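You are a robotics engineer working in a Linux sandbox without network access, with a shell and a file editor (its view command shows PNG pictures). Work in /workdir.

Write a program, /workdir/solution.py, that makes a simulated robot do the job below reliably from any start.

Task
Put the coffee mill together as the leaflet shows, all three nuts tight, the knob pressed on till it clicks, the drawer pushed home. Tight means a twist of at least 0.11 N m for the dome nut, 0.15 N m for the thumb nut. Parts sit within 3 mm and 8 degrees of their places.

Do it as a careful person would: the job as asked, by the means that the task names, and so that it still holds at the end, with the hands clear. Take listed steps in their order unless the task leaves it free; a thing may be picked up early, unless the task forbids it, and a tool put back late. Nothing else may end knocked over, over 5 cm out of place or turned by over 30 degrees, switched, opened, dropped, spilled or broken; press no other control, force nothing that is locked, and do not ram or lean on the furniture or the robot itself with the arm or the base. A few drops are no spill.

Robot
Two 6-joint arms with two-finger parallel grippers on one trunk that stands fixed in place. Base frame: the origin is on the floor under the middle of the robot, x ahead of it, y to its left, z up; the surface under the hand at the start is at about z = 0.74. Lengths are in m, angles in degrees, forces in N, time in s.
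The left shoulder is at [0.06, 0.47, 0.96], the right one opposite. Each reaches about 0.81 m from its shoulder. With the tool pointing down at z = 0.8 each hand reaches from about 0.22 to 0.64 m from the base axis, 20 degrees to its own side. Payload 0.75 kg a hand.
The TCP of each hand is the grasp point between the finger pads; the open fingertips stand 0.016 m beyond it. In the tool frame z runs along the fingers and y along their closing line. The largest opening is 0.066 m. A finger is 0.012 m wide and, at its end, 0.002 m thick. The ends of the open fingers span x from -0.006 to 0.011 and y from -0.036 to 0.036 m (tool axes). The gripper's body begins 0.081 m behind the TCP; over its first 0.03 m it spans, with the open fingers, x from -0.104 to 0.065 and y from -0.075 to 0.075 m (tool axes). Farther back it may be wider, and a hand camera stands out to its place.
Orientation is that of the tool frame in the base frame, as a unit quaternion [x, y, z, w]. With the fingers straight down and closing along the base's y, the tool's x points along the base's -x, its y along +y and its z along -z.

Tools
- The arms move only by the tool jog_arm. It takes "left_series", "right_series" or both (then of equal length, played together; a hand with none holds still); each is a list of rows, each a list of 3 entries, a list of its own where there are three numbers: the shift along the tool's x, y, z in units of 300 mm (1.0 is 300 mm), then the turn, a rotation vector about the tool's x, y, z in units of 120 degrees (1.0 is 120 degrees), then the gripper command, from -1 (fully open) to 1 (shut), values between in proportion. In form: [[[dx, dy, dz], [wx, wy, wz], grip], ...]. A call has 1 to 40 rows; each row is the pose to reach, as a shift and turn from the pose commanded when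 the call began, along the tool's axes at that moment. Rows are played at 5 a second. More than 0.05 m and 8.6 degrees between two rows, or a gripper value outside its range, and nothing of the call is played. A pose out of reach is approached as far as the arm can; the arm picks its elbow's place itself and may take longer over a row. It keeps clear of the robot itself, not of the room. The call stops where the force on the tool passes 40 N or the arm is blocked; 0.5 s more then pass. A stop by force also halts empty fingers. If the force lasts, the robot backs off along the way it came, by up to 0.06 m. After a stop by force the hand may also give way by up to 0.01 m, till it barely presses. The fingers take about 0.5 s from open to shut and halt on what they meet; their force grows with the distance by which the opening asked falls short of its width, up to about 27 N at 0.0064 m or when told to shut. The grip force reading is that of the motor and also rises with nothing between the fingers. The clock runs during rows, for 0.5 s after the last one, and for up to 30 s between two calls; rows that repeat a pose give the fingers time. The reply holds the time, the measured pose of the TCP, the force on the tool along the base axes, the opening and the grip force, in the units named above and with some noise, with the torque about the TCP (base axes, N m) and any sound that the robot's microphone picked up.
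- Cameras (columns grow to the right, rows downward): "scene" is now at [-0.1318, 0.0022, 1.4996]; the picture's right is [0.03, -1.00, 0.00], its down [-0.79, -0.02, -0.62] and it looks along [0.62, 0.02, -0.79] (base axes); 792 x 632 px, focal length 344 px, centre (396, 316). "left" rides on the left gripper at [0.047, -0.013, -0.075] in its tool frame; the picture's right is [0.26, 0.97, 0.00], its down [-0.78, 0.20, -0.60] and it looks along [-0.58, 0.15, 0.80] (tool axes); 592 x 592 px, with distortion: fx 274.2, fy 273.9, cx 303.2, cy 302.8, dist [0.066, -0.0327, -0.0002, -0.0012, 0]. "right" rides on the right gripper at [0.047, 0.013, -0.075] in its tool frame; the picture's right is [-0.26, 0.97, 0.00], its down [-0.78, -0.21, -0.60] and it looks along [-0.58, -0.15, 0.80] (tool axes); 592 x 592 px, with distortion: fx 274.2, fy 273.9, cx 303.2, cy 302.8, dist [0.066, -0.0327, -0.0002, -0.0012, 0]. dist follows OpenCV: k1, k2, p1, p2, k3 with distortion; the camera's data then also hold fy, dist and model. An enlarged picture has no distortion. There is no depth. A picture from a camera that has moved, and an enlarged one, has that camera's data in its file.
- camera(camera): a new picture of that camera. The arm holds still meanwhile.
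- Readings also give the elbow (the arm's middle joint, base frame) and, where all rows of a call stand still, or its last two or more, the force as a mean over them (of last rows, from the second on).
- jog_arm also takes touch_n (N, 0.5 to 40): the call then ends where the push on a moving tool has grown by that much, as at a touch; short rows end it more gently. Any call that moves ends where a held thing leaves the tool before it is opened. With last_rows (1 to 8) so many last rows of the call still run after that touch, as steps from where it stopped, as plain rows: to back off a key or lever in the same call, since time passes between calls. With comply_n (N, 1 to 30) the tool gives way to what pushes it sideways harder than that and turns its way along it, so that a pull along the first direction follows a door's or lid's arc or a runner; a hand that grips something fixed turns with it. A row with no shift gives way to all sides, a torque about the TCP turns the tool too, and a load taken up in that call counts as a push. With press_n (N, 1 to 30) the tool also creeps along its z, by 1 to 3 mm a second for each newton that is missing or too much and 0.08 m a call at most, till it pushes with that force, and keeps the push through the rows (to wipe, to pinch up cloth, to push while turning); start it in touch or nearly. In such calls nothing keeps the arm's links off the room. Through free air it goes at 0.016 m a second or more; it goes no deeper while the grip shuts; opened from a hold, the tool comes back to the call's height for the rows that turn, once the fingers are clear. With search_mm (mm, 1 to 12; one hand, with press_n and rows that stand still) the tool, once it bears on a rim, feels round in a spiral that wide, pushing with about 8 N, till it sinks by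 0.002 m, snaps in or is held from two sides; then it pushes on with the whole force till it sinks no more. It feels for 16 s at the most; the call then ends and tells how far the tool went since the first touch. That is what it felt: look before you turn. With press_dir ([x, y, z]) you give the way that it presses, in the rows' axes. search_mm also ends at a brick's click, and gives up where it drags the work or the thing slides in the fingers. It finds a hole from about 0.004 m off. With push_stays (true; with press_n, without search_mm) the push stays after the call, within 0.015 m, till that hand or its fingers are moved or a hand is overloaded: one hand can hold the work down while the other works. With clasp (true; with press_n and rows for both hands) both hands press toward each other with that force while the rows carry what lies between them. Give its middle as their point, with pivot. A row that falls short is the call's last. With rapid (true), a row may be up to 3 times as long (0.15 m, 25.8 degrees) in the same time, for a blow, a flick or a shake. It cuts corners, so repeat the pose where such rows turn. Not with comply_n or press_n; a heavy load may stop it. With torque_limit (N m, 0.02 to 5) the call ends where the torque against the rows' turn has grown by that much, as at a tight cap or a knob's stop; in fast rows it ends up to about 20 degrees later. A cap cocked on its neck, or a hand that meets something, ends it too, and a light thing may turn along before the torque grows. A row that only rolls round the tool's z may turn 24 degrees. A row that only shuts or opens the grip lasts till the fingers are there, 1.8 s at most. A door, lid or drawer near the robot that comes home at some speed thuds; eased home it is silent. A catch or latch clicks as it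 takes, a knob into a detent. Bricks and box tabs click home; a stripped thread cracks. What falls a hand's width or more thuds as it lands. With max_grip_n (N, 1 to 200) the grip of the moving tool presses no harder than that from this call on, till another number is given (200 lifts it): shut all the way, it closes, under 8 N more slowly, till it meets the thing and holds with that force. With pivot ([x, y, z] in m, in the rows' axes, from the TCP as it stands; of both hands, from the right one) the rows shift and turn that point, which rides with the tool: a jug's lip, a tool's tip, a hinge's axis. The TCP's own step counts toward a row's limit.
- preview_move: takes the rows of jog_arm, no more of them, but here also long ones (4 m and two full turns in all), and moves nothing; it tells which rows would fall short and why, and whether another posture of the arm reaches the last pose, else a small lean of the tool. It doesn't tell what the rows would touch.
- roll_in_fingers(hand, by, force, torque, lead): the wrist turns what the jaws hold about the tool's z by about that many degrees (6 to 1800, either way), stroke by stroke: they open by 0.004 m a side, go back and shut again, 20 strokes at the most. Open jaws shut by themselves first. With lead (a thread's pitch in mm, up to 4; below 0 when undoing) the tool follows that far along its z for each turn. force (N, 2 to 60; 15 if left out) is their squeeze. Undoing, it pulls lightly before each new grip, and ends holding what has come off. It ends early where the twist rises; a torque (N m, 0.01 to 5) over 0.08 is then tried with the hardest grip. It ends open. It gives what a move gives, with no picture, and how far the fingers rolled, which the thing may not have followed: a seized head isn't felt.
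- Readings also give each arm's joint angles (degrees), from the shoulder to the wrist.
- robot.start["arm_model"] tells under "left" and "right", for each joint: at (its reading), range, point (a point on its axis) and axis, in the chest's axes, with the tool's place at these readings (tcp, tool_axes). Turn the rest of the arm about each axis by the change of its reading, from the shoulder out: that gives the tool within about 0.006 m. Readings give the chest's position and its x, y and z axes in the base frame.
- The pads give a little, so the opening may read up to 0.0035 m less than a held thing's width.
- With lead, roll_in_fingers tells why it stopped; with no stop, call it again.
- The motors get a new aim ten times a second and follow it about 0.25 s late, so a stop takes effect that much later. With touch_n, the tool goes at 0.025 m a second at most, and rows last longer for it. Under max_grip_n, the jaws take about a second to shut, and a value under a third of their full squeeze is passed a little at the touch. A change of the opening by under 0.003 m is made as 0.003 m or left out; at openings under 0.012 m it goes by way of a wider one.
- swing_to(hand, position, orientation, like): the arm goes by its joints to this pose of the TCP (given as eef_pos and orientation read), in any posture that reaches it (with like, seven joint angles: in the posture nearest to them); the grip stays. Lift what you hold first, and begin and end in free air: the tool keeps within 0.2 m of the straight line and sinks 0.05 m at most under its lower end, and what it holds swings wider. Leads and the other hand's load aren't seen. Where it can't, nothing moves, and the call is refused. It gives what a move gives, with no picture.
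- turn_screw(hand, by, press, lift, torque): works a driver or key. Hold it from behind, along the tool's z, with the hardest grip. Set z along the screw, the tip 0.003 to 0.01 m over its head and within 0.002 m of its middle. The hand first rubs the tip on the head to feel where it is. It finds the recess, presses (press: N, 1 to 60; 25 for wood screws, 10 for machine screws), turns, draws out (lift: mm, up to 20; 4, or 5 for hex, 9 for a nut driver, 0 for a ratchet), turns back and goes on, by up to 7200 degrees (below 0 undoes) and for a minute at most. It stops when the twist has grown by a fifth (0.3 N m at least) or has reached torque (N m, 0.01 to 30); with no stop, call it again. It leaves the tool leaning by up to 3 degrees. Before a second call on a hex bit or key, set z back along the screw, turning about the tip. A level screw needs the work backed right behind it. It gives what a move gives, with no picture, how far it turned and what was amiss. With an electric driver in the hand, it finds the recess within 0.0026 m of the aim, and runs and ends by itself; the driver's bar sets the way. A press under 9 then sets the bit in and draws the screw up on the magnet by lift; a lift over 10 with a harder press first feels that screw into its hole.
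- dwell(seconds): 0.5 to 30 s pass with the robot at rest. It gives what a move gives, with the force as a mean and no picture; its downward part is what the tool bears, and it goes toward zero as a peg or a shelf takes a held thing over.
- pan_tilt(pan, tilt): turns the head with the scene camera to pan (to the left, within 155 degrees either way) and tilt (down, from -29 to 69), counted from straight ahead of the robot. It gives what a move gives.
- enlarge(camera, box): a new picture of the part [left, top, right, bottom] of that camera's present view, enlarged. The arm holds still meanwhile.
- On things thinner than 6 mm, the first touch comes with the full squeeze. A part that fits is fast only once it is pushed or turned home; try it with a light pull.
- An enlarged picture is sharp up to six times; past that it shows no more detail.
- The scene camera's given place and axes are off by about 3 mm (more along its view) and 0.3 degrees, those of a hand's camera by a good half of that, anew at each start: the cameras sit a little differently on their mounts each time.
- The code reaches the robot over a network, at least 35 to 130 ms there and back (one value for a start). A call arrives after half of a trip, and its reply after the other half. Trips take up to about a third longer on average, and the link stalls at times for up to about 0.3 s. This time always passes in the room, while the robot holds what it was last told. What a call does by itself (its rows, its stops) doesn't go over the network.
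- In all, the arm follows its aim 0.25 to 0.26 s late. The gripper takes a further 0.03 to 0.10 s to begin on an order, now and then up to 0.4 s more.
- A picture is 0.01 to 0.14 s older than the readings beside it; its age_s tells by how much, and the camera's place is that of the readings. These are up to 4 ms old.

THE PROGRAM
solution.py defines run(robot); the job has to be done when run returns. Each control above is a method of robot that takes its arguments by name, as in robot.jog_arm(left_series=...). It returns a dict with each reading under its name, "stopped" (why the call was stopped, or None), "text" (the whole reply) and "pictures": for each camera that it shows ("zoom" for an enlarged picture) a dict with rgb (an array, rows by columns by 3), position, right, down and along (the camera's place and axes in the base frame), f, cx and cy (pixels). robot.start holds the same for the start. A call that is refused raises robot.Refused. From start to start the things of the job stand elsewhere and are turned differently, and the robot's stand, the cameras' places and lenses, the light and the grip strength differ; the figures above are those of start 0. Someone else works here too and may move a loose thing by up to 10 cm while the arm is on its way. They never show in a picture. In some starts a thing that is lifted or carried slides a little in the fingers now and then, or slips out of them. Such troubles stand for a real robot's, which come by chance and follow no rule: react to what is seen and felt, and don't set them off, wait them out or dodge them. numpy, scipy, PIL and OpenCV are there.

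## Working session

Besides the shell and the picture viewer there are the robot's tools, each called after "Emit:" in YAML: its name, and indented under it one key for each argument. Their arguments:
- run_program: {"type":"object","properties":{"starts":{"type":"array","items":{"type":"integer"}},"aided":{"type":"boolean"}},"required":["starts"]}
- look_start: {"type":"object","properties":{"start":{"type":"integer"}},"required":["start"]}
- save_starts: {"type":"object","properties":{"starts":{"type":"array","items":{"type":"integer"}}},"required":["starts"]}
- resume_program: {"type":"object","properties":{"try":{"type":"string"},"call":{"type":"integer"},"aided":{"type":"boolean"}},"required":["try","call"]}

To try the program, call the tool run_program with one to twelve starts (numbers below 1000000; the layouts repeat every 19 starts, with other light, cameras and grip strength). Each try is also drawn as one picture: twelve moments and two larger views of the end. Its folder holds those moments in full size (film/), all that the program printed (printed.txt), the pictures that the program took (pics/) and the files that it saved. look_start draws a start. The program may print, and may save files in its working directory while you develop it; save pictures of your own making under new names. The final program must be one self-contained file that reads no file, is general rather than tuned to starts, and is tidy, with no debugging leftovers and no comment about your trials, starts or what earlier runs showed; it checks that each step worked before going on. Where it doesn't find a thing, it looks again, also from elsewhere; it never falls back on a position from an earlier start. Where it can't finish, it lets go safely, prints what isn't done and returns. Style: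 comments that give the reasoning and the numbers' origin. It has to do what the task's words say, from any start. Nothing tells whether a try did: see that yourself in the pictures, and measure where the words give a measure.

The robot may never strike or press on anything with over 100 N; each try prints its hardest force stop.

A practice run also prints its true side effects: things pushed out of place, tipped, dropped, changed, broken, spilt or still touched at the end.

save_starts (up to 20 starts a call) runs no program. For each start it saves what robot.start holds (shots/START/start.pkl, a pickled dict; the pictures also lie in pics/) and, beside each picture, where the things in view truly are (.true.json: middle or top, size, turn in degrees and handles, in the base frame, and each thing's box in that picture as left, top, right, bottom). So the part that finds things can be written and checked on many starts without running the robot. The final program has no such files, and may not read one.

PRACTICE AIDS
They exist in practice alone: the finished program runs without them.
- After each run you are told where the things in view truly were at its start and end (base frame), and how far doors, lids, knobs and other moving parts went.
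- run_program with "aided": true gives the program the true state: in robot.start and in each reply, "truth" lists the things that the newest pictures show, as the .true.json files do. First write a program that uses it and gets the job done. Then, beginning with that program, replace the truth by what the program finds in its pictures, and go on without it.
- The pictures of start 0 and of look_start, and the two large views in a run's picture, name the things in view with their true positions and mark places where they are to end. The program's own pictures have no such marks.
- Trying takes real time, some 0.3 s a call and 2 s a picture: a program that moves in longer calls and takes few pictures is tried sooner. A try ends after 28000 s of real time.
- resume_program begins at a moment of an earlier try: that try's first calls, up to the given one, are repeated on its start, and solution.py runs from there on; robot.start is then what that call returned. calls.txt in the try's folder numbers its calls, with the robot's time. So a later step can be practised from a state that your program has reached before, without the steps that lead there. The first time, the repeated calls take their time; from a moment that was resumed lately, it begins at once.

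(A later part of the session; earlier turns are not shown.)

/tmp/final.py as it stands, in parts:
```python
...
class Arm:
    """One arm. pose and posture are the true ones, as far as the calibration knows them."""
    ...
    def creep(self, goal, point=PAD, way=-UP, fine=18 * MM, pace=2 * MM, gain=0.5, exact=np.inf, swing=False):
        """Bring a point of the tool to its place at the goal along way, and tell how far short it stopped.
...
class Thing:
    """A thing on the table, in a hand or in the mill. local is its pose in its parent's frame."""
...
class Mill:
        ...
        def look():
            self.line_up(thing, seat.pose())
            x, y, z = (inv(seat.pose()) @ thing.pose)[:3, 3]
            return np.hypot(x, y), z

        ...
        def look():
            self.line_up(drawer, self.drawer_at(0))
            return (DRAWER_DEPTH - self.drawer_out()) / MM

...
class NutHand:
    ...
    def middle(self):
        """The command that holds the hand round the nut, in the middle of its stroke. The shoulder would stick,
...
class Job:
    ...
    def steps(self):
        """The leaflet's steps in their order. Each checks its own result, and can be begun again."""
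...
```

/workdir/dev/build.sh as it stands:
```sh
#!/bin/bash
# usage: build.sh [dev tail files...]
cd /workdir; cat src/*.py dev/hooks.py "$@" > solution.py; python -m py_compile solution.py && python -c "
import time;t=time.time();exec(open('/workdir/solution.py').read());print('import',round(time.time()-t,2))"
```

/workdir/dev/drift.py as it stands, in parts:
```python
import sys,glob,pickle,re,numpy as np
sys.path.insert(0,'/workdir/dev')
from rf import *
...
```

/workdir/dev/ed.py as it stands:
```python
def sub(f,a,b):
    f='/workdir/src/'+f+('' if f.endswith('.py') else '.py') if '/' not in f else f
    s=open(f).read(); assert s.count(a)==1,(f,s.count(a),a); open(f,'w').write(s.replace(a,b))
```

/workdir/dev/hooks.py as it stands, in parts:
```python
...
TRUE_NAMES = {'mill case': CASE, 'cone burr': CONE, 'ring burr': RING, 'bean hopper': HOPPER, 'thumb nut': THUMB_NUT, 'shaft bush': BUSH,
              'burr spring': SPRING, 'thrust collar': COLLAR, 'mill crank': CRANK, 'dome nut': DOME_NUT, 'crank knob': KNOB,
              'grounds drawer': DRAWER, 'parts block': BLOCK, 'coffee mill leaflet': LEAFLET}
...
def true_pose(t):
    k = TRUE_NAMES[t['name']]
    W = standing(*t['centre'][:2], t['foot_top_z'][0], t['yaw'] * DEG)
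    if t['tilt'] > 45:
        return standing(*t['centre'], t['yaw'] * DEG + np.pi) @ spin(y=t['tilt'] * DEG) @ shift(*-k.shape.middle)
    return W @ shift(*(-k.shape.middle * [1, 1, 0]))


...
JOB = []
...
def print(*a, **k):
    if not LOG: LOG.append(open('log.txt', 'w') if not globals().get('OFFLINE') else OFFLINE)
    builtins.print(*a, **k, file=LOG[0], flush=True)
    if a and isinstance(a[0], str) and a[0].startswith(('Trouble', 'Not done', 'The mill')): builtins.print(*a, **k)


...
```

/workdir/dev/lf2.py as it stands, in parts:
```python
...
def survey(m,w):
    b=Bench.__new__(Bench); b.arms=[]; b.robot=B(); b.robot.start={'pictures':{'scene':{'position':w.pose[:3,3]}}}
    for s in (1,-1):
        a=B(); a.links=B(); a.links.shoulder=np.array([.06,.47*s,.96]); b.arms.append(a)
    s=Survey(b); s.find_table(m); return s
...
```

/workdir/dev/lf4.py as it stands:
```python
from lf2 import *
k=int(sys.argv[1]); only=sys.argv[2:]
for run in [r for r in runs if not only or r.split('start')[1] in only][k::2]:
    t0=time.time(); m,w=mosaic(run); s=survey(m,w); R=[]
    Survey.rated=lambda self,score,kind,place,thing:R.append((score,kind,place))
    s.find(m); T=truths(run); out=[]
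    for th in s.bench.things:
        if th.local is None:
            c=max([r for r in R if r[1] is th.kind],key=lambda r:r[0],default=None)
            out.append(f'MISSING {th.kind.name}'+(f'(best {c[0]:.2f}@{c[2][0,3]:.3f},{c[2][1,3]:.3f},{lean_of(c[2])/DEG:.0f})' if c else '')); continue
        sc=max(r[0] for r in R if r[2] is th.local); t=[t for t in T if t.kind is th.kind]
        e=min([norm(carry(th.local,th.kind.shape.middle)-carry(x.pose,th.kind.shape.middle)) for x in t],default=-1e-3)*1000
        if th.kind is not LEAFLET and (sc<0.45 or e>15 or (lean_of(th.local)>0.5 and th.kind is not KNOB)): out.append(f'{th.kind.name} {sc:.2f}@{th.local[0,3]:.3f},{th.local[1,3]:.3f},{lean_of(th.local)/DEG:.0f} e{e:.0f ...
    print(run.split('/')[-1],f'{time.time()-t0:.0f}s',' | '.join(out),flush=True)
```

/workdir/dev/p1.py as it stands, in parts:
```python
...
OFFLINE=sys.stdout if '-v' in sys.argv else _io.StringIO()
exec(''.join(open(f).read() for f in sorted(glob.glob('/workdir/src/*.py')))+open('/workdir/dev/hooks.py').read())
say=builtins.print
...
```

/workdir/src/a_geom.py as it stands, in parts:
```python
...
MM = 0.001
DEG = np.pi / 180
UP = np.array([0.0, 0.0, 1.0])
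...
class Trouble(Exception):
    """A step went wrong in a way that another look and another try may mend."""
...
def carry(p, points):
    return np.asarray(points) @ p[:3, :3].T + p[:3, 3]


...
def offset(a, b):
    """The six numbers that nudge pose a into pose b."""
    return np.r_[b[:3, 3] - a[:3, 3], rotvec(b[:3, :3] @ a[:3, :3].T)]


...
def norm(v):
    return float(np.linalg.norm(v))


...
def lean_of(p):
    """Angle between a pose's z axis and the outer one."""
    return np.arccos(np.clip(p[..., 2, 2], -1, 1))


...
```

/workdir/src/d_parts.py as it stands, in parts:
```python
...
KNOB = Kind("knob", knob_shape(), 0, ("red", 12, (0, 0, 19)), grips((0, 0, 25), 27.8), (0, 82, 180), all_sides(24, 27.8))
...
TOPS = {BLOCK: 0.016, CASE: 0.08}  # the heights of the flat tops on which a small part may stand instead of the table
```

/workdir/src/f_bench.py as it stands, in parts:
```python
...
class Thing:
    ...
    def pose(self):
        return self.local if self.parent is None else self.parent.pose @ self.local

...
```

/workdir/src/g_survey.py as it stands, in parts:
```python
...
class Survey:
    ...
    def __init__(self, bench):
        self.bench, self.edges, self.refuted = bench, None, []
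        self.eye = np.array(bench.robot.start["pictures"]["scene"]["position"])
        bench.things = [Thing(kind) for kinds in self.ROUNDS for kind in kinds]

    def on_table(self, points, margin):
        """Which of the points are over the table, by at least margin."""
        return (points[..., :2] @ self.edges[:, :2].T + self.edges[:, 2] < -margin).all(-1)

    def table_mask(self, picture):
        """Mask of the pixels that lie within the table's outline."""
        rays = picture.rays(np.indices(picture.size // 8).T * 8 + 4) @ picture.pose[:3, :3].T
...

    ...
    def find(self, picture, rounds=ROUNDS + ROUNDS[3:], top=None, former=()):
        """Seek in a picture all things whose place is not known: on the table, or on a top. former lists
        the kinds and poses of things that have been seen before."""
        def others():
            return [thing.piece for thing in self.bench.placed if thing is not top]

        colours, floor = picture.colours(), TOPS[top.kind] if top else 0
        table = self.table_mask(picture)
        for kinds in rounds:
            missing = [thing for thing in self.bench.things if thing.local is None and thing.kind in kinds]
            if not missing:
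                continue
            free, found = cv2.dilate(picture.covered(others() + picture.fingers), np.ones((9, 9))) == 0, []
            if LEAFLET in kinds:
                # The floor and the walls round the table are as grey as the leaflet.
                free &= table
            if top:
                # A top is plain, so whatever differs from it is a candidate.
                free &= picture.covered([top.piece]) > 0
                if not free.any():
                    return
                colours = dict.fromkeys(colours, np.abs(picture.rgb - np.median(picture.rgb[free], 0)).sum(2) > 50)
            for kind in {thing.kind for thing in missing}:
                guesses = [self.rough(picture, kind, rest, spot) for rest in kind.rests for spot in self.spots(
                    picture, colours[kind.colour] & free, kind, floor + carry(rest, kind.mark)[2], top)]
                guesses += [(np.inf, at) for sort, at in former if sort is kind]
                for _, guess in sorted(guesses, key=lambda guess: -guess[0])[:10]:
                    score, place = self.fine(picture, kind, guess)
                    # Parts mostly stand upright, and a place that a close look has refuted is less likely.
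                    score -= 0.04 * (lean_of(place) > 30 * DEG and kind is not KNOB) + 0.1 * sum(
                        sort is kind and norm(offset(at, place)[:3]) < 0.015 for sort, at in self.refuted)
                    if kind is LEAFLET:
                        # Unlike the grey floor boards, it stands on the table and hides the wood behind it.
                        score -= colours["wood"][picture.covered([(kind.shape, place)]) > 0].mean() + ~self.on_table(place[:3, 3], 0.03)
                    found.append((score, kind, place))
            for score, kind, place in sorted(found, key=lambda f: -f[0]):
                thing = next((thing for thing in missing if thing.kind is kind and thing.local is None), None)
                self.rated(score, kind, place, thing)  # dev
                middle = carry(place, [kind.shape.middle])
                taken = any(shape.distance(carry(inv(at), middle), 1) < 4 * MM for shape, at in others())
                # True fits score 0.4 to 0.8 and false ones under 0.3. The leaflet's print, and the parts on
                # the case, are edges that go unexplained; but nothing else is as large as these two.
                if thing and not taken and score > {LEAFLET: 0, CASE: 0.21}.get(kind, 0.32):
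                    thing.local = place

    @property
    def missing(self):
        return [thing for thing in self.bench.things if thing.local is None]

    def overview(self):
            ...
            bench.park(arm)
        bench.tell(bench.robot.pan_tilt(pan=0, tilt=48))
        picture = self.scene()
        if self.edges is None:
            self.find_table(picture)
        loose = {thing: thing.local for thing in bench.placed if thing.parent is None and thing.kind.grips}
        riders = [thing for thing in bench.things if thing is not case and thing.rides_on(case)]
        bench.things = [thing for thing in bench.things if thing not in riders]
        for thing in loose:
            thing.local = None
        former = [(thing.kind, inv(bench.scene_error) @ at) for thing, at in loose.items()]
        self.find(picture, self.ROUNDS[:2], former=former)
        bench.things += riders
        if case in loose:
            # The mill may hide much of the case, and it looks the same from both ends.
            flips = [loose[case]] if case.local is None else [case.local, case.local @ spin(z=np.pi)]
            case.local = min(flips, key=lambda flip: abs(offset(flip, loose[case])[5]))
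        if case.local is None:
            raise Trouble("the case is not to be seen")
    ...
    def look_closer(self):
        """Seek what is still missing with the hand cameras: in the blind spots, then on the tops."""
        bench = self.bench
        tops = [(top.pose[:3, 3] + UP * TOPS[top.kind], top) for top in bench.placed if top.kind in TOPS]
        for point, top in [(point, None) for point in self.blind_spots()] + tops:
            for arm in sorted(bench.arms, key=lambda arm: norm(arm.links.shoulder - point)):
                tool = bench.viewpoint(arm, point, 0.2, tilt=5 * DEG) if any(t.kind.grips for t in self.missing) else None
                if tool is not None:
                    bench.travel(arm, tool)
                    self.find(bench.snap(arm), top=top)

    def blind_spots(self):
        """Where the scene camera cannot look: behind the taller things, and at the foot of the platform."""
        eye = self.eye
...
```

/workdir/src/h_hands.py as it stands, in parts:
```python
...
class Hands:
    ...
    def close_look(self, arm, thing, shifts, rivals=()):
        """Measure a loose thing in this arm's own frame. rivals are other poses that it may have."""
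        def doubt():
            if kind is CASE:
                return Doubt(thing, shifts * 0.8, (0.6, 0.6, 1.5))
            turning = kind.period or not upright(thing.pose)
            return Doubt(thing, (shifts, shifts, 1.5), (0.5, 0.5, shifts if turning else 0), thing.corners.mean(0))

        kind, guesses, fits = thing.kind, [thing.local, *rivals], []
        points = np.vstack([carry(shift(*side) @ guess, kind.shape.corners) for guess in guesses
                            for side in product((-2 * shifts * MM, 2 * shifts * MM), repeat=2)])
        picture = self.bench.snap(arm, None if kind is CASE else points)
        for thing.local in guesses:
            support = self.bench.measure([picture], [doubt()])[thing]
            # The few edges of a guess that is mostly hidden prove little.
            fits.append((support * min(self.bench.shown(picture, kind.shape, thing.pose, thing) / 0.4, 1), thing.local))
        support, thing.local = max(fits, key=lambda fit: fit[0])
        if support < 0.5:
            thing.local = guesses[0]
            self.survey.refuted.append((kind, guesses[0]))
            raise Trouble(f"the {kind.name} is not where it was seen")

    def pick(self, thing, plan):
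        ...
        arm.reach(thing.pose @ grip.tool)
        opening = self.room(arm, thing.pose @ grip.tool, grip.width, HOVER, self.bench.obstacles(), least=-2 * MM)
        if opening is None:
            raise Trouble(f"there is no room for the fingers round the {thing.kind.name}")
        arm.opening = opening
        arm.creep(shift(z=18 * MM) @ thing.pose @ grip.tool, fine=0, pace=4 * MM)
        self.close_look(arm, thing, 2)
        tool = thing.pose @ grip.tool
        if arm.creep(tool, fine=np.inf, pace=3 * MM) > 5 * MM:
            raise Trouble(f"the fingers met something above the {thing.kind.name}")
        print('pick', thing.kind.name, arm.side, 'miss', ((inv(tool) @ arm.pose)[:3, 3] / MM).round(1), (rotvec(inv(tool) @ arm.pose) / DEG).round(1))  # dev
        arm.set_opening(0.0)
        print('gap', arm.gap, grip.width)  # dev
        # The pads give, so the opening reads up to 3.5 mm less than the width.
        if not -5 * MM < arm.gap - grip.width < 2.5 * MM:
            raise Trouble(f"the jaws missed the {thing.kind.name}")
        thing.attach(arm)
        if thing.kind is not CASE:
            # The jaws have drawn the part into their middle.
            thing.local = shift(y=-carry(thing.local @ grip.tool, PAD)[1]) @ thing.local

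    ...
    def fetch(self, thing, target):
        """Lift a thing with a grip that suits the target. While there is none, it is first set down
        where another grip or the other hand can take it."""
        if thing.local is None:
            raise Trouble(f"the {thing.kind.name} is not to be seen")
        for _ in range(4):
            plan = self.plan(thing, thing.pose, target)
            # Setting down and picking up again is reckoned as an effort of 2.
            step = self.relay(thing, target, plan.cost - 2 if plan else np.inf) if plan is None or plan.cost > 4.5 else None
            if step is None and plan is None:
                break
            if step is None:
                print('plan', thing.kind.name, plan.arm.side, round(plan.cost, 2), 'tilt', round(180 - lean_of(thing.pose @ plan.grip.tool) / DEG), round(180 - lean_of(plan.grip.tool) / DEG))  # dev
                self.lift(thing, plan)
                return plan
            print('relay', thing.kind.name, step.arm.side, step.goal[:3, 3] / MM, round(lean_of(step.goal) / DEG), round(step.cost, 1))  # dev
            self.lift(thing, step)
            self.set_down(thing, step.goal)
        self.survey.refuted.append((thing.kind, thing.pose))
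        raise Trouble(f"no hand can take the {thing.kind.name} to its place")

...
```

```bash
cd /workdir; python - <<'EOF'
import sys; sys.path.insert(0,'/workdir/dev')
from ed import *
sub('g_survey','''        self.bench, self.edges, self.refuted = bench, None, []
''','''        self.bench, self.edges, self.refuted, self.doubtful = bench, None, [], []
''')
sub('g_survey','''    def on_table(self, points, margin):''','''    def refute(self, thing, weight):
        """Note that a thing did not prove to be as it was seen. That pose scores less by weight from now on."""
        self.refuted.append((thing.kind, thing.pose, weight))

    def on_table(self, points, margin):''')
sub('g_survey','''                    # Parts mostly stand upright, and a place that a close look has refuted is less likely.
                    score -= 0.04 * (lean_of(place) > 30 * DEG and kind is not KNOB) + 0.1 * sum(
                        sort is kind and norm(offset(at, place)[:3]) < 0.015 for sort, at in self.refuted)
''','''                    # Parts mostly stand upright, and a place that has been refuted is less likely.
                    score -= 0.04 * (lean_of(place) > 30 * DEG and kind is not KNOB) + sum(
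                        weight for sort, at, weight in self.refuted if sort is kind and norm(offset(at, place)[:3]) < 0.015)
''')
sub('g_survey','''                    thing.local = place

    @property''','''                    thing.local = place
                elif thing and not taken and score > 0.15 and kind.grips:
                    self.doubtful.append((score, thing, middle[0]))

    @property''')
sub('g_survey','''        for thing in loose:
            thing.local = None
''','''        self.doubtful = []
        for thing in loose:
            thing.local = None
''')
sub('g_survey','''        """Seek what is still missing with the hand cameras: in the blind spots, then on the tops."""
        bench = self.bench
        tops = [(top.pose[:3, 3] + UP * TOPS[top.kind], top) for top in bench.placed if top.kind in TOPS]
        for point, top in [(point, None) for point in self.blind_spots()] + tops:
''','''        """Seek what is still missing with the hand cameras: in the blind spots, on the tops, and at the
        three likeliest places where the scene camera saw something like it."""
        bench = self.bench
        tops = [(top.pose[:3, 3] + UP * TOPS[top.kind], top) for top in bench.placed if top.kind in TOPS]
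        likely = [point for _, thing, point in sorted(self.doubtful, key=lambda find: -find[0]) if thing.local is None]
        likely = [point for n, point in enumerate(likely) if all(norm(point - other) > 0.05 for other in likely[:n])][:3]
        for point, top in [*product(self.blind_spots(), [None]), *tops, *product(likely, [None])]:
''')
sub('h_hands','''            self.survey.refuted.append((kind, guesses[0]))
''','''            self.survey.refute(thing, 0.1)
''')
sub('h_hands','''        self.survey.refuted.append((thing.kind, thing.pose))
''','''        self.survey.refute(thing, 0.1)
''')
sub('h_hands','''        if arm.creep(tool, fine=np.inf, pace=3 * MM) > 5 * MM:
''','''        if arm.creep(tool, fine=np.inf, pace=3 * MM) > 5 * MM:
            # This may be the arm's fault as well, so it weighs less than a look.
            self.survey.refute(thing, 0.05)
''')
sub('h_hands','''            raise Trouble(f"the jaws missed''','''            self.survey.refute(thing, 0.05)
            raise Trouble(f"the jaws missed''')
sub('g_survey','''        table = self.table_mask(picture)
''','')
sub('g_survey','''                free &= table
''','''                free &= self.table_mask(picture)
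''')
EOF
grep -n "refute" src/*.py; grep -n "def viewpoint" -A22 src/f_bench.py; grep -n "class Thing" -A40 src/*.py | cut -d- -f3- | head -60; cat dev/hooks.py
```

```text
src/g_survey.py:13:        self.bench, self.edges, self.refuted, self.doubtful = bench, None, [], []
src/g_survey.py:17:    def refute(self, thing, weight):
src/g_survey.py:19:        self.refuted.append((thing.kind, thing.pose, weight))
src/g_survey.py:154:                    # Parts mostly stand upright, and a place that has been refuted is less likely.
src/g_survey.py:156:                        weight for sort, at, weight in self.refuted if sort is kind and norm(offset(at, place)[:3]) < 0.015)
src/h_hands.py:82:            self.survey.refute(thing, 0.1)
src/h_hands.py:106:            self.survey.refute(thing, 0.05)
src/h_hands.py:113:            self.survey.refute(thing, 0.05)
src/h_hands.py:239:        self.survey.refute(thing, 0.1)
238:    def viewpoint(self, arm, point, distance, turn=0.0, tilt=20 * DEG):
239-        """A tool pose that points at point from a distance, or a little more if there is no room, with
240-        its azimuth about turn off the line from the shoulder and about that tilt. None if there is none."""
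241-        way = point - arm.links.shoulder
242-        wishes = sorted(product(np.arange(-90, 91, 15) * DEG, np.arange(-20, 61, 10) * DEG),
243-                        key=lambda w: 0.5 * (w[0] - turn) ** 2 + (w[1] - tilt) ** 2)
244-        obstacles = self.obstacles(arm)
245-        for more, (azimuth, lean) in product((0, 0.03, 0.06), wishes):
246-            tool = standing(*point, np.arctan2(way[1], way[0]) + azimuth) @ spin(y=np.pi - lean) @ shift(z=-distance - more)
247-            if arm.strain(tool) < 2.5 and min(self.clearance(arm, arm.reach(tool), arm.OPEN, obstacles, 0.04)) > 0.03:
248-                return tool
249-        return None
250-
251-    # -------- calibration
252-
253-    def calibrate(self):
254-        """The joints read up to a few degrees wrong, by the same amount throughout. Each hand looks at
255-        the case from three sides; the offsets are those that make all views agree that it stands
256-        level on the table, near where the scene camera saw it."""
257-        case = self.the(CASE)
258-        seen, views = case.local, []
259-        for arm in self.arms:
260-            count = 0
src/f_bench.py:5:class Thing:
    """A thing on the table, in a hand or in the mill. local is its pose in its parent's frame."""

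    def __init__(self, kind, local=None):
        self.kind, self.local, self.parent = kind, local, None

    @property
    def pose(self):
        return self.local if self.parent is None else self.parent.pose @ self.local

    @property
    def piece(self):
        return self.kind.shape, self.pose

    @property
    def corners(self):
        return carry(self.pose, self.kind.shape.corners)

    def attach(self, parent):
        self.local = self.pose if parent is None else inv(parent.pose) @ self.pose
        self.parent = parent

    def rides_on(self, other):
        return self is other or self.parent is other or isinstance(self.parent, Thing) and self.parent.rides_on(other)


class Doubt:
    """How far a thing may be from where it is believed: shifts in mm and turns in degrees about
    the pivot, all in its parent's frame."""

    def __init__(self, thing, shifts, turns, pivot=None):
        self.thing, self.pivot = thing, pivot
        six = np.r_[np.ones(3) * shifts * MM, np.ones(3) * turns * DEG]
        self.axes, self.spread = np.eye(6)[six > 0], six[six > 0]

    def local(self, x):
        return nudged(self.thing.local, x @ self.axes, self.pivot)


class Bench:
    """The things and the arms: measures them, and moves the arms clear of them."""


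# ================================================================ development hooks
import pickle, time, io, base64, zlib, traceback
np.set_printoptions(precision=3, suppress=True, linewidth=220)
KINDS = {k.name: k for k in list(globals().values()) if isinstance(k, Kind)}
TRUE_NAMES = {'mill case': CASE, 'cone burr': CONE, 'ring burr': RING, 'bean hopper': HOPPER, 'thumb nut': THUMB_NUT, 'shaft bush': BUSH,
              'burr spring': SPRING, 'thrust collar': COLLAR, 'mill crank': CRANK, 'dome nut': DOME_NUT, 'crank knob': KNOB,
              'grounds drawer': DRAWER, 'parts block': BLOCK, 'coffee mill leaflet': LEAFLET}


class Spy:
    """Counts calls and keeps the last truth."""
    def __init__(self, robot, calls=0):
        self.r, self.start, self.Refused, self.calls, self.t, self.pics = robot, robot.start, robot.Refused, calls, 0, 0
        self.truth = robot.start.get('truth') or []; self.all = list(self.truth)

    def __getattr__(self, name):
        def call(**kw):
            r = getattr(self.r, name)(**kw)
            self.calls += 1
            self.pics += len(r.get('pictures') or {})
            self.t = r.get('t', self.t)
            if r.get('pictures'): self.truth = r.get('truth') or []; self.all += self.truth
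            extra = [l for l in r['text'].split('\n') if name not in ('camera', 'enlarge') and not any(l.startswith(k) for k in ('t:', 'left_', 'right_', 'chest', 'head pan', 'left joints', 'right joints', 'truth'))]
            if extra or r['stopped']: print(f'   [{self.calls} {name}]', r['stopped'], ' | '.join(extra)[:400])
            return r
        return call


def true_pose(t):
    k = TRUE_NAMES[t['name']]
    W = standing(*t['centre'][:2], t['foot_top_z'][0], t['yaw'] * DEG)
    if t['tilt'] > 45:
        return standing(*t['centre'], t['yaw'] * DEG + np.pi) @ spin(y=t['tilt'] * DEG) @ shift(*-k.shape.middle)
    return W @ shift(*(-k.shape.middle * [1, 1, 0]))


COUNT = [0]
def fitted(self, pictures, sights, x, slots):
    COUNT[0] += 1
    ims = []
    for p in pictures:
        im = p.rgb.copy()
        for own in sights.values():
            for s in own:
                if s.picture is p and len(s.points):
                    for u in np.rint(p.pixels(carry(s.place(x), s.points))).astype(int):
                        im[max(u[1], 0):u[1] + 2, max(u[0], 0):u[0] + 2] = (0, 255, 0)
        ims.append(im)
    names = '+'.join(t.kind.name.split()[0] for t in slots)
    h = max(i.shape[0] for i in ims)
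    cv2.imwrite(f'ov{COUNT[0]:03d}_{names}.jpg', np.hstack([np.pad(i, ((0, h - i.shape[0]), (0, 0), (0, 0))) for i in ims])[..., ::-1], [1, 85])
    with open(f'fit{COUNT[0]:03d}.pkl', 'wb') as f:
        pickle.dump(dict(pics=self.robot.pics, cams=[(p.pose, p.given, p.f, p.centre) for p in pictures], fingers=[[at for _, at in p.fingers] for p in pictures], arms=[(a.side, a.pose, a.gap) for a in self.arms],
                         things=[(t.kind.name, t.local, self.things.index(t.parent) if t.parent in self.things else getattr(t.parent, 'side', None)) for t in self.things],
                         doubts=[(self.things.index(t), d.axes, d.spread, d.pivot, x[sl]) for t, (d, sl) in slots.items()], truth=self.robot.truth), f)
    print(f' fit {COUNT[0]} call {self.robot.calls} t {self.robot.t}:', '; '.join(
        f'{t.kind.name} {(x[sl] @ d.axes)[:3] / MM} {(x[sl] @ d.axes)[3:] / DEG}'.replace('  ', ' ') for t, (d, sl) in
        [(t, (d, sl)) for t, (d, sl) in slots.items()]), '|', ' '.join(f'{t.kind.name.split()[0]}:' + '/'.join(f'{s.support:.2f}({len(s.points)})' for s in own) for t, own in sights.items()))
Bench.fitted = fitted
np.set_printoptions(precision=1, suppress=True, linewidth=220)


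class _P(pickle.Pickler):
    def persistent_id(self, o):
        if isinstance(o, Spy): return 'robot'
        if isinstance(o, Kind): return 'kind:' + o.name
        if isinstance(o, Picture): return 'pic:' + repr((o.f, o.centre.tolist(), o.size.tolist()))
    def reducer_override(self, o):
        if type(o).__name__ in ('Arm', 'Linkage', 'Thing', 'Bench', 'Hands', 'Job', 'Survey', 'WorkSpot', 'Mill', 'Nuts', 'Seat'):
            return (getattr, (Make(), 'x')) if False else (dict, (), None, None, iter([('__cls__', type(o).__name__), *o.__dict__.items()]))
        return NotImplemented


def dump_state(obj, name):
    with open(name, 'wb') as f: _P(f).dump((obj, obj.bench.robot.calls, COUNT[0]))


def load_state(blob, robot):
    class U(pickle.Unpickler):
        def persistent_load(self, i):
            if i == 'robot': return robot
            if i.startswith('kind:'): return KINDS[i[5:]]
            f, c, s = eval(i[4:]); p = Picture.__new__(Picture); p.f, p.centre, p.size = f, np.array(c), np.array(s); return p
    raw, robot.calls, COUNT[0] = U(io.BytesIO(zlib.decompress(base64.b64decode(blob)))).load()
    memo = {}
    def build(o):
        if id(o) in memo: return memo[id(o)]
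        if isinstance(o, dict) and '__cls__' in o:
            cls = globals()[o['__cls__']]; n = memo[id(o)] = cls.__new__(cls)
            n.__dict__.update({k: build(v) for k, v in o.items() if k != '__cls__'}); return n
        if type(o) is list: n = memo[id(o)] = []; n += [build(v) for v in o]; return n
        if type(o) is dict: return {k: build(v) for k, v in o.items()}
        return o
    return build(raw)


def truth_things(bench, noise=2 * MM):
    rng = np.random.default_rng(1)
    for t in bench.robot.all:
        if t['name'] in TRUE_NAMES and t['centre'][0] < 1:
            k, W = TRUE_NAMES[t['name']], true_pose(t)
            if not any(o.kind is k and norm(o.pose[:3, 3] - W[:3, 3]) < .02 for o in bench.things):
                bench.things.append(Thing(k, shift(*(rng.normal(size=2) * noise), 0) @ W))
    print([(t.kind.name) for t in bench.things])


JOB = []
def checkpoint(self, name):
    job = JOB[0]
    for a in job.bench.arms: a.heard = ''
    dump_state(job, f'state_{name}.pkl'); print(f'=== {name} at call', job.bench.robot.calls, 't', job.bench.robot.t, 'cpu', round(time.process_time()))
Mill.checkpoint = checkpoint


def rated(self, score, kind, place, thing):
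    if thing and score > .25: print('  rated', kind.name, round(score, 2), place[:2, 3] / MM, round(lean_of(place) / DEG), round(yaw_of(place) / DEG))
Survey.rated = rated


def compare(self, thing):
    T = [t for t in self.bench.robot.truth if t['centre'][0] < 1]
    cases = [t for t in T if TRUE_NAMES.get(t['name']) is CASE]
    own = [t for t in T if TRUE_NAMES.get(t['name']) is thing.kind]
    if cases and own:
        C = true_pose(cases[0]); mine = inv(self.case.pose) @ thing.pose
        if abs(wrap(yaw_of(C) - yaw_of(self.case.pose))) > 1.5: C = C @ spin(z=np.pi)
        t = min(own, key=lambda t: norm(offset(inv(C) @ true_pose(t), mine)[:3])); L = inv(C) @ true_pose(t)
        print('  TRUE', thing.kind.name, L[:3, 3] / MM, 'yaw', round(yaw_of(L) / DEG), 'tilt', t['tilt'], '| mine', mine[:3, 3] / MM, round(yaw_of(mine) / DEG), '| case', C[:2, 3] / MM, round(yaw_of(C) / DEG, 1))
Mill.compare = compare

import builtins
LOG = []
def print(*a, **k):
    if not LOG: LOG.append(open('log.txt', 'w') if not globals().get('OFFLINE') else OFFLINE)
    builtins.print(*a, **k, file=LOG[0], flush=True)
    if a and isinstance(a[0], str) and a[0].startswith(('Trouble', 'Not done', 'The mill')): builtins.print(*a, **k)


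def run(robot):
    spy = Spy(robot)
    try:
        if 'BLOB' in globals():
            JOB.append(load_state(BLOB, spy)); JOB[0].bench.tell(robot.start) if 'left_eef_pos' in robot.start else None
        else:
            JOB.append(Job(spy))
        if 'LAST' in globals():
            steps = JOB[0].steps()[:LAST]; JOB[0].steps = lambda: steps
        JOB[0].run()
    except Exception:
        print(traceback.format_exc()); builtins.print(traceback.format_exc()[-900:])
    builtins.print('calls', spy.calls, 't', spy.t, 'pics', spy.pics, 'cpu', round(time.process_time()))
```

```bash
cd /workdir; cat > dev/t_chk.py <<'EOF'

import calendar
_jog, _END = Arm.jog, calendar.timegm(time.strptime('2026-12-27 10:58', '%Y-%m-%d %H:%M'))
def _capped(self, *a, **k):
    if time.time() > _END: builtins.print('cut off by my practice clock'); raise SystemExit
    return _jog(self, *a, **k)
Arm.jog = _capped
_look = Job.look_round
def _checked(self):
    _look(self)
    T = [Thing(TRUE_NAMES[t['name']], true_pose(t)) for t in self.bench.robot.all if t['name'] in TRUE_NAMES and t['centre'][0] < 1]
    out = []
    for th in self.bench.things:
        if th.local is None: out.append('MISSING ' + th.kind.name); continue
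        d = [(norm(carry(th.pose, th.kind.shape.middle) - carry(x.pose, th.kind.shape.middle)) / MM, abs(lean_of(th.pose) - lean_of(x.pose)) / DEG) for x in T if x.kind is th.kind]
        if d and (min(d)[0] > 10 or min(d)[1] > 25): out.append(f'{th.kind.name} off {min(d)[0]:.0f} mm lean {min(d)[1]:.0f}')
    builtins.print('survey:', out or 'all right', 't', self.bench.robot.t)
Job.look_round = _checked
EOF
echo "LAST=5" > /tmp/last.py; bash dev/build.sh dev/t_chk.py /tmp/last.py; cat dev/dry.sh; cd dev;  export OMP_NUM_THREADS=1; timeout 100 python lf4.py 0 80 83
```

```text
cd /workdir
(timeout 570 python dev/p1.py 0 2 4 6 8 10 12 14 16 18 > /tmp/o1 2>&1 &  timeout 570 python dev/p1.py 1 3 5 7 9 11 13 15 17 > /tmp/o2 2>&1; wait); cat /tmp/o1 /tmp/o2 | grep -v "The mill" | sed -E 's/ [a-z]+:[lr](0|1)\.[0-9]\/[0-9]+/./g'
054_start83 10s ring burr 0.34@0.309,0.141,180 e10
```

Emit:
run_program:
  starts: [103,104,106,107]
  aided: true

```text
start 103: the program ran to its end; ended at 52 s after 25 calls; force stops 0; side effects: none; picture: runs/055_start103/film.png
truly, at the start (base frame, m): mill case middle [0.427, 0.036, 0.786], turned -2.0 degrees; cone burr middle [0.426, 0.439, 0.796], turned -79.0 degrees; ring burr middle [0.329, 0.289, 0.751], turned -37.0 degrees; bean hopper middle [0.535, -0.197, 0.759], turned 170.0 degrees; shaft bush middle [0.555, 0.45, 0.749], turned -99.0 degrees; burr spring middle [0.507, 0.508, 0.748], turned -128.0 degrees; thrust collar middle [0.331, -0.296, 0.744], turned -112.0 degrees; mill crank middle [0.323, -0.089, 0.752], turned 25.0 degrees; grounds drawer middle [0.507, 0.214, 0.76], turned 117.0 degrees; thumb nut middle [0.368, 0.413, 0.751], turned -153.0 degrees; thumb nut middle [0.404,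 -0.184, 0.751], turned -144.0 degrees; dome nut middle [0.328, -0.415, 0.748], turned -48.0 degrees; crank knob middle [0.5, -0.427, 0.753], turned -70.0 degrees; parts block middle [0.5, 0.39, 0.752], turned -90.0 degrees; coffee mill leaflet middle [0.771, 0.021, 0.873], turned -82.0 degrees
truly, at the end (base frame, m): mill case middle [0.427, 0.036, 0.786], turned -2.0 degrees; cone burr middle [0.426, 0.439, 0.796], turned -79.0 degrees; ring burr middle [0.329, 0.289, 0.751], turned -37.0 degrees; bean hopper middle [0.535, -0.197, 0.759], turned 170.0 degrees; shaft bush middle [0.555, 0.45, 0.749], turned -99.0 degrees; thrust collar middle [0.331, -0.296, 0.744], turned -112.0 degrees; mill crank middle [0.323, -0.089, 0.752], turned 25.0 degrees; grounds drawer middle [0.507, 0.214, 0.76], turned 117.0 degrees; thumb nut middle [0.368, 0.413, 0.751], turned -153.0 degrees; thumb nut middle [0.404, -0.184, 0.751], turned -144.0 degrees; dome nut middle [0.328, -0.415, 0.748], turned -48.0 degrees; crank knob middle [0.5, -0.427, 0.753], turned -70.0 degrees; parts block middle [0.5, 0.39, 0.752], turned -90.0 degrees; coffee mill leaflet middle [0.771, 0.021, 0.873], turned -82.0 degrees
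survey: all right t 52.1
Traceback (most recent call last):
  File "solution.py", line 2761, in run
    JOB[0].run()
    ~~~~~~~~~~^^
  File "solution.py", line 2604, in run
    self.mill.checkpoint(f's{len(self.steps()) - len(steps) + 1:02d}')  # dev
    ~~~~~~~~~~~~~~~~~~~~^^^^^^^^^^^^^^^^^^^^^^^^^^^^^^^^^^^^^^^^^^^^^^
  File "solution.py", line 2724, in checkpoint
    dump_state(job, f'state_{name}.pkl'); print(f'=== {name} at call', job.bench.robot.calls, 't', job.bench.robot.t, 'cpu', round(time.process_time()))
    ~~~~~~~~~~^^^^^^^^^^^^^^^^^^^^^^^^^^
  File "solution.py", line 2688, in dump_state
    with open(name, 'wb') as f: _P(f).dump((obj, obj.bench.robot.calls, COUNT[0]))
                                ~~~~~~~~~~^^^^^^^^^^^^^^^^^^^^^^^^^^^^^^^^^^^^^^^^
AttributeError: Can't get local object 'run.<locals>.<lambda>'

calls 25 t 52.1 pics 13 cpu 15

start 104: the program ran to its end; ended at 68 s after 33 calls; force stops 0; side effects: none; picture: runs/055_start104/film.png
truly, at the start (base frame, m): mill case middle [0.455, 0.068, 0.786], turned -176.0 degrees; cone burr middle [0.567, 0.355, 0.796], turned 76.0 degrees; ring burr middle [0.536, 0.268, 0.751], turned -13.0 degrees; bean hopper middle [0.521, -0.166, 0.759], turned -92.0 degrees; shaft bush middle [0.577, 0.193, 0.749], turned 136.0 degrees; burr spring middle [0.302, 0.098, 0.748], turned 52.0 degrees; thrust collar middle [0.424, -0.317, 0.744], turned 48.0 degrees; mill crank middle [0.36, -0.213, 0.752], turned 41.0 degrees; grounds drawer middle [0.412, 0.225, 0.76], turned 92.0 degrees; thumb nut middle [0.346, 0.293, 0.751], turned -2.0 degrees; thumb nut middle [0.447, -0.421, 0.751], turned 161.0 degrees; dome nut middle [0.425, -0.119, 0.748], turned -50.0 degrees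; crank knob middle [0.602, -0.169, 0.753], turned -115.0 degrees; parts block middle [0.5, 0.39, 0.752], turned -90.0 degrees
truly, at the end (base frame, m): mill case middle [0.455, 0.068, 0.786], turned -176.0 degrees; cone burr middle [0.567, 0.355, 0.796], turned 76.0 degrees; ring burr middle [0.536, 0.268, 0.751], turned -13.0 degrees; bean hopper middle [0.521, -0.166, 0.759], turned -92.0 degrees; shaft bush middle [0.577, 0.193, 0.749], turned 136.0 degrees; burr spring middle [0.302, 0.098, 0.748], turned 52.0 degrees; thrust collar middle [0.424, -0.317, 0.744], turned 48.0 degrees; mill crank middle [0.36, -0.213, 0.752], turned 41.0 degrees; grounds drawer middle [0.412, 0.225, 0.76], turned 92.0 degrees; thumb nut middle [0.346, 0.293, 0.751], turned -2.0 degrees; thumb nut middle [0.447, -0.421, 0.751], turned 161.0 degrees; dome nut middle [0.425, -0.119, 0.748], turned -50.0 degrees; crank knob middle [0.602, -0.169, 0.753], turned -115.0 degrees; parts block middle [0.5, 0.39, 0.752], turned -90.0 degrees; coffee mill leaflet middle [0.772, 0.024, 0.873], turned -84.0 degrees
survey: all right t 68.2
Traceback (most recent call last):
  File "solution.py", line 2761, in run
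    JOB[0].run()
    ~~~~~~~~~~^^
  File "solution.py", line 2604, in run
    self.mill.checkpoint(f's{len(self.steps()) - len(steps) + 1:02d}')  # dev
    ~~~~~~~~~~~~~~~~~~~~^^^^^^^^^^^^^^^^^^^^^^^^^^^^^^^^^^^^^^^^^^^^^^
  File "solution.py", line 2724, in checkpoint
    dump_state(job, f'state_{name}.pkl'); print(f'=== {name} at call', job.bench.robot.calls, 't', job.bench.robot.t, 'cpu', round(time.process_time()))
    ~~~~~~~~~~^^^^^^^^^^^^^^^^^^^^^^^^^^
  File "solution.py", line 2688, in dump_state
    with open(name, 'wb') as f: _P(f).dump((obj, obj.bench.robot.calls, COUNT[0]))
                                ~~~~~~~~~~^^^^^^^^^^^^^^^^^^^^^^^^^^^^^^^^^^^^^^^^
AttributeError: Can't get local object 'run.<locals>.<lambda>'

calls 33 t 68.2 pics 16 cpu 16

start 106: the program ran to its end; ended at 53 s after 27 calls; force stops 0; side effects: none; picture: runs/055_start106/film.png
truly, at the start (base frame, m): mill case middle [0.517, 0.079, 0.786], turned 87.0 degrees; cone burr middle [0.345, 0.311, 0.796], turned 96.0 degrees; ring burr middle [0.377, 0.442, 0.751], turned 38.0 degrees; bean hopper middle [0.625, -0.29, 0.759], turned 42.0 degrees; shaft bush middle [0.559, 0.284, 0.749], turned -45.0 degrees; burr spring middle [0.523, 0.537, 0.748], turned -179.0 degrees; thrust collar middle [0.486, -0.3, 0.744], turned 161.0 degrees; mill crank middle [0.428, -0.186, 0.752], turned -117.0 degrees; grounds drawer middle [0.442, 0.302, 0.76], turned -139.0 degrees; thumb nut middle [0.63, 0.189, 0.751], turned 68.0 degrees; thumb nut middle [0.385, 0.056, 0.751], turned 146.0 degrees; dome nut middle [0.339, -0.039, 0.748], turned 13.0 degrees; crank knob middle [0.346, -0.332, 0.753], turned 111.0 degrees
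truly, at the end (base frame, m): mill case middle [0.517, 0.079, 0.786], turned 87.0 degrees; cone burr middle [0.345, 0.311, 0.796], turned 96.0 degrees; ring burr middle [0.377, 0.442, 0.751], turned 38.0 degrees; bean hopper middle [0.625, -0.29, 0.759], turned 42.0 degrees; shaft bush middle [0.559, 0.284, 0.749], turned -45.0 degrees; burr spring middle [0.523, 0.537, 0.748], turned -179.0 degrees; thrust collar middle [0.486, -0.3, 0.744], turned 161.0 degrees; mill crank middle [0.428, -0.186, 0.752], turned -117.0 degrees; grounds drawer middle [0.442, 0.302, 0.76], turned -139.0 degrees; thumb nut middle [0.63, 0.189, 0.751], turned 68.0 degrees; thumb nut middle [0.385, 0.056, 0.751], turned 146.0 degrees; dome nut middle [0.339, -0.039, 0.748], turned 13.0 degrees; parts block middle [0.55, 0.44, 0.752], turned -90.0 degrees; coffee mill leaflet middle [0.772, 0.117, 0.873], turned -95.0 degrees
survey: all right t 52.6
Traceback (most recent call last):
  File "solution.py", line 2761, in run
    JOB[0].run()
    ~~~~~~~~~~^^
  File "solution.py", line 2604, in run
    self.mill.checkpoint(f's{len(self.steps()) - len(steps) + 1:02d}')  # dev
    ~~~~~~~~~~~~~~~~~~~~^^^^^^^^^^^^^^^^^^^^^^^^^^^^^^^^^^^^^^^^^^^^^^
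  File "solution.py", line 2724, in checkpoint
    dump_state(job, f'state_{name}.pkl'); print(f'=== {name} at call', job.bench.robot.calls, 't', job.bench.robot.t, 'cpu', round(time.process_time()))
    ~~~~~~~~~~^^^^^^^^^^^^^^^^^^^^^^^^^^
  File "solution.py", line 2688, in dump_state
    with open(name, 'wb') as f: _P(f).dump((obj, obj.bench.robot.calls, COUNT[0]))
                                ~~~~~~~~~~^^^^^^^^^^^^^^^^^^^^^^^^^^^^^^^^^^^^^^^^
AttributeError: Can't get local object 'run.<locals>.<lambda>'

calls 27 t 52.6 pics 15 cpu 17

start 107: the program ran to its end; ended at 51 s after 27 calls; force stops 0; side effects: none; picture: runs/055_start107/film.png
truly, at the start (base frame, m): mill case middle [0.499, 0.018, 0.786], turned 169.0 degrees; cone burr middle [0.502, 0.226, 0.796], turned 68.0 degrees; ring burr middle [0.62, 0.345, 0.751], turned -69.0 degrees; bean hopper middle [0.568, -0.177, 0.759], turned 79.0 degrees; shaft bush middle [0.385, 0.138, 0.749], turned 101.0 degrees; burr spring middle [0.585, 0.134, 0.748], turned -111.0 degrees; thrust collar middle [0.417, -0.267, 0.744], turned -96.0 degrees; mill crank middle [0.388, -0.365, 0.752], turned 175.0 degrees; grounds drawer middle [0.393, 0.258, 0.76], turned 112.0 degrees; thumb nut middle [0.395, 0.366, 0.751], turned 80.0 degrees; thumb nut middle [0.289, 0.077, 0.751], turned 62.0 degrees; dome nut middle [0.434, -0.196, 0.748], turned 63.0 degrees; crank knob middle [0.341, -0.012, 0.753], turned -109.0 degrees; parts block middle [0.5, 0.39, 0.752], turned -90.0 degrees
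truly, at the end (base frame, m): mill case middle [0.499, 0.018, 0.786], turned 169.0 degrees; cone burr middle [0.502, 0.226, 0.796], turned 68.0 degrees; ring burr middle [0.62, 0.345, 0.751], turned -69.0 degrees; bean hopper middle [0.568, -0.177, 0.759], turned 79.0 degrees; shaft bush middle [0.385, 0.138, 0.749], turned 101.0 degrees; burr spring middle [0.585, 0.134, 0.748], turned -111.0 degrees; thrust collar middle [0.417, -0.267, 0.744], turned -96.0 degrees; mill crank middle [0.388, -0.365, 0.752], turned 175.0 degrees; grounds drawer middle [0.393, 0.258, 0.76], turned 112.0 degrees; thumb nut middle [0.395, 0.366, 0.751], turned 80.0 degrees; thumb nut middle [0.289, 0.077, 0.751], turned 62.0 degrees; dome nut middle [0.434, -0.196, 0.748], turned 63.0 degrees; crank knob middle [0.341, -0.012, 0.753], turned -109.0 degrees; parts block middle [0.5, 0.39, 0.752], turned -90.0 degrees; coffee mill leaflet middle [0.791, 0.083, 0.873], turned -84.0 degrees
survey: all right t 50.9
Traceback (most recent call last):
  File "solution.py", line 2761, in run
    JOB[0].run()
    ~~~~~~~~~~^^
  File "solution.py", line 2604, in run
    self.mill.checkpoint(f's{len(self.steps()) - len(steps) + 1:02d}')  # dev
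    ~~~~~~~~~~~~~~~~~~~~^^^^^^^^^^^^^^^^^^^^^^^^^^^^^^^^^^^^^^^^^^^^^^
  File "solution.py", line 2724, in checkpoint
    dump_state(job, f'state_{name}.pkl'); print(f'=== {name} at call', job.bench.robot.calls, 't', job.bench.robot.t, 'cpu', round(time.process_time()))
    ~~~~~~~~~~^^^^^^^^^^^^^^^^^^^^^^^^^^
  File "solution.py", line 2688, in dump_state
    with open(name, 'wb') as f: _P(f).dump((obj, obj.bench.robot.calls, COUNT[0]))
                                ~~~~~~~~~~^^^^^^^^^^^^^^^^^^^^^^^^^^^^^^^^^^^^^^^^
AttributeError: Can't get local object 'run.<locals>.<lambda>'

calls 27 t 50.9 pics 15 cpu 16
```

```bash
cd /workdir; python - <<'EOF'
import sys; sys.path.insert(0,'/workdir/dev')
from ed import *
sub('/workdir/dev/hooks.py',"steps = JOB[0].steps()[:LAST]; JOB[0].steps = lambda: steps","every = Job.steps; Job.steps = lambda self: every(self)[:LAST]")
sub('/workdir/dev/t_chk.py',"10:58","10:53")
EOF
bash dev/build.sh dev/t_chk.py /tmp/last.py
```

```text
(no output)
```

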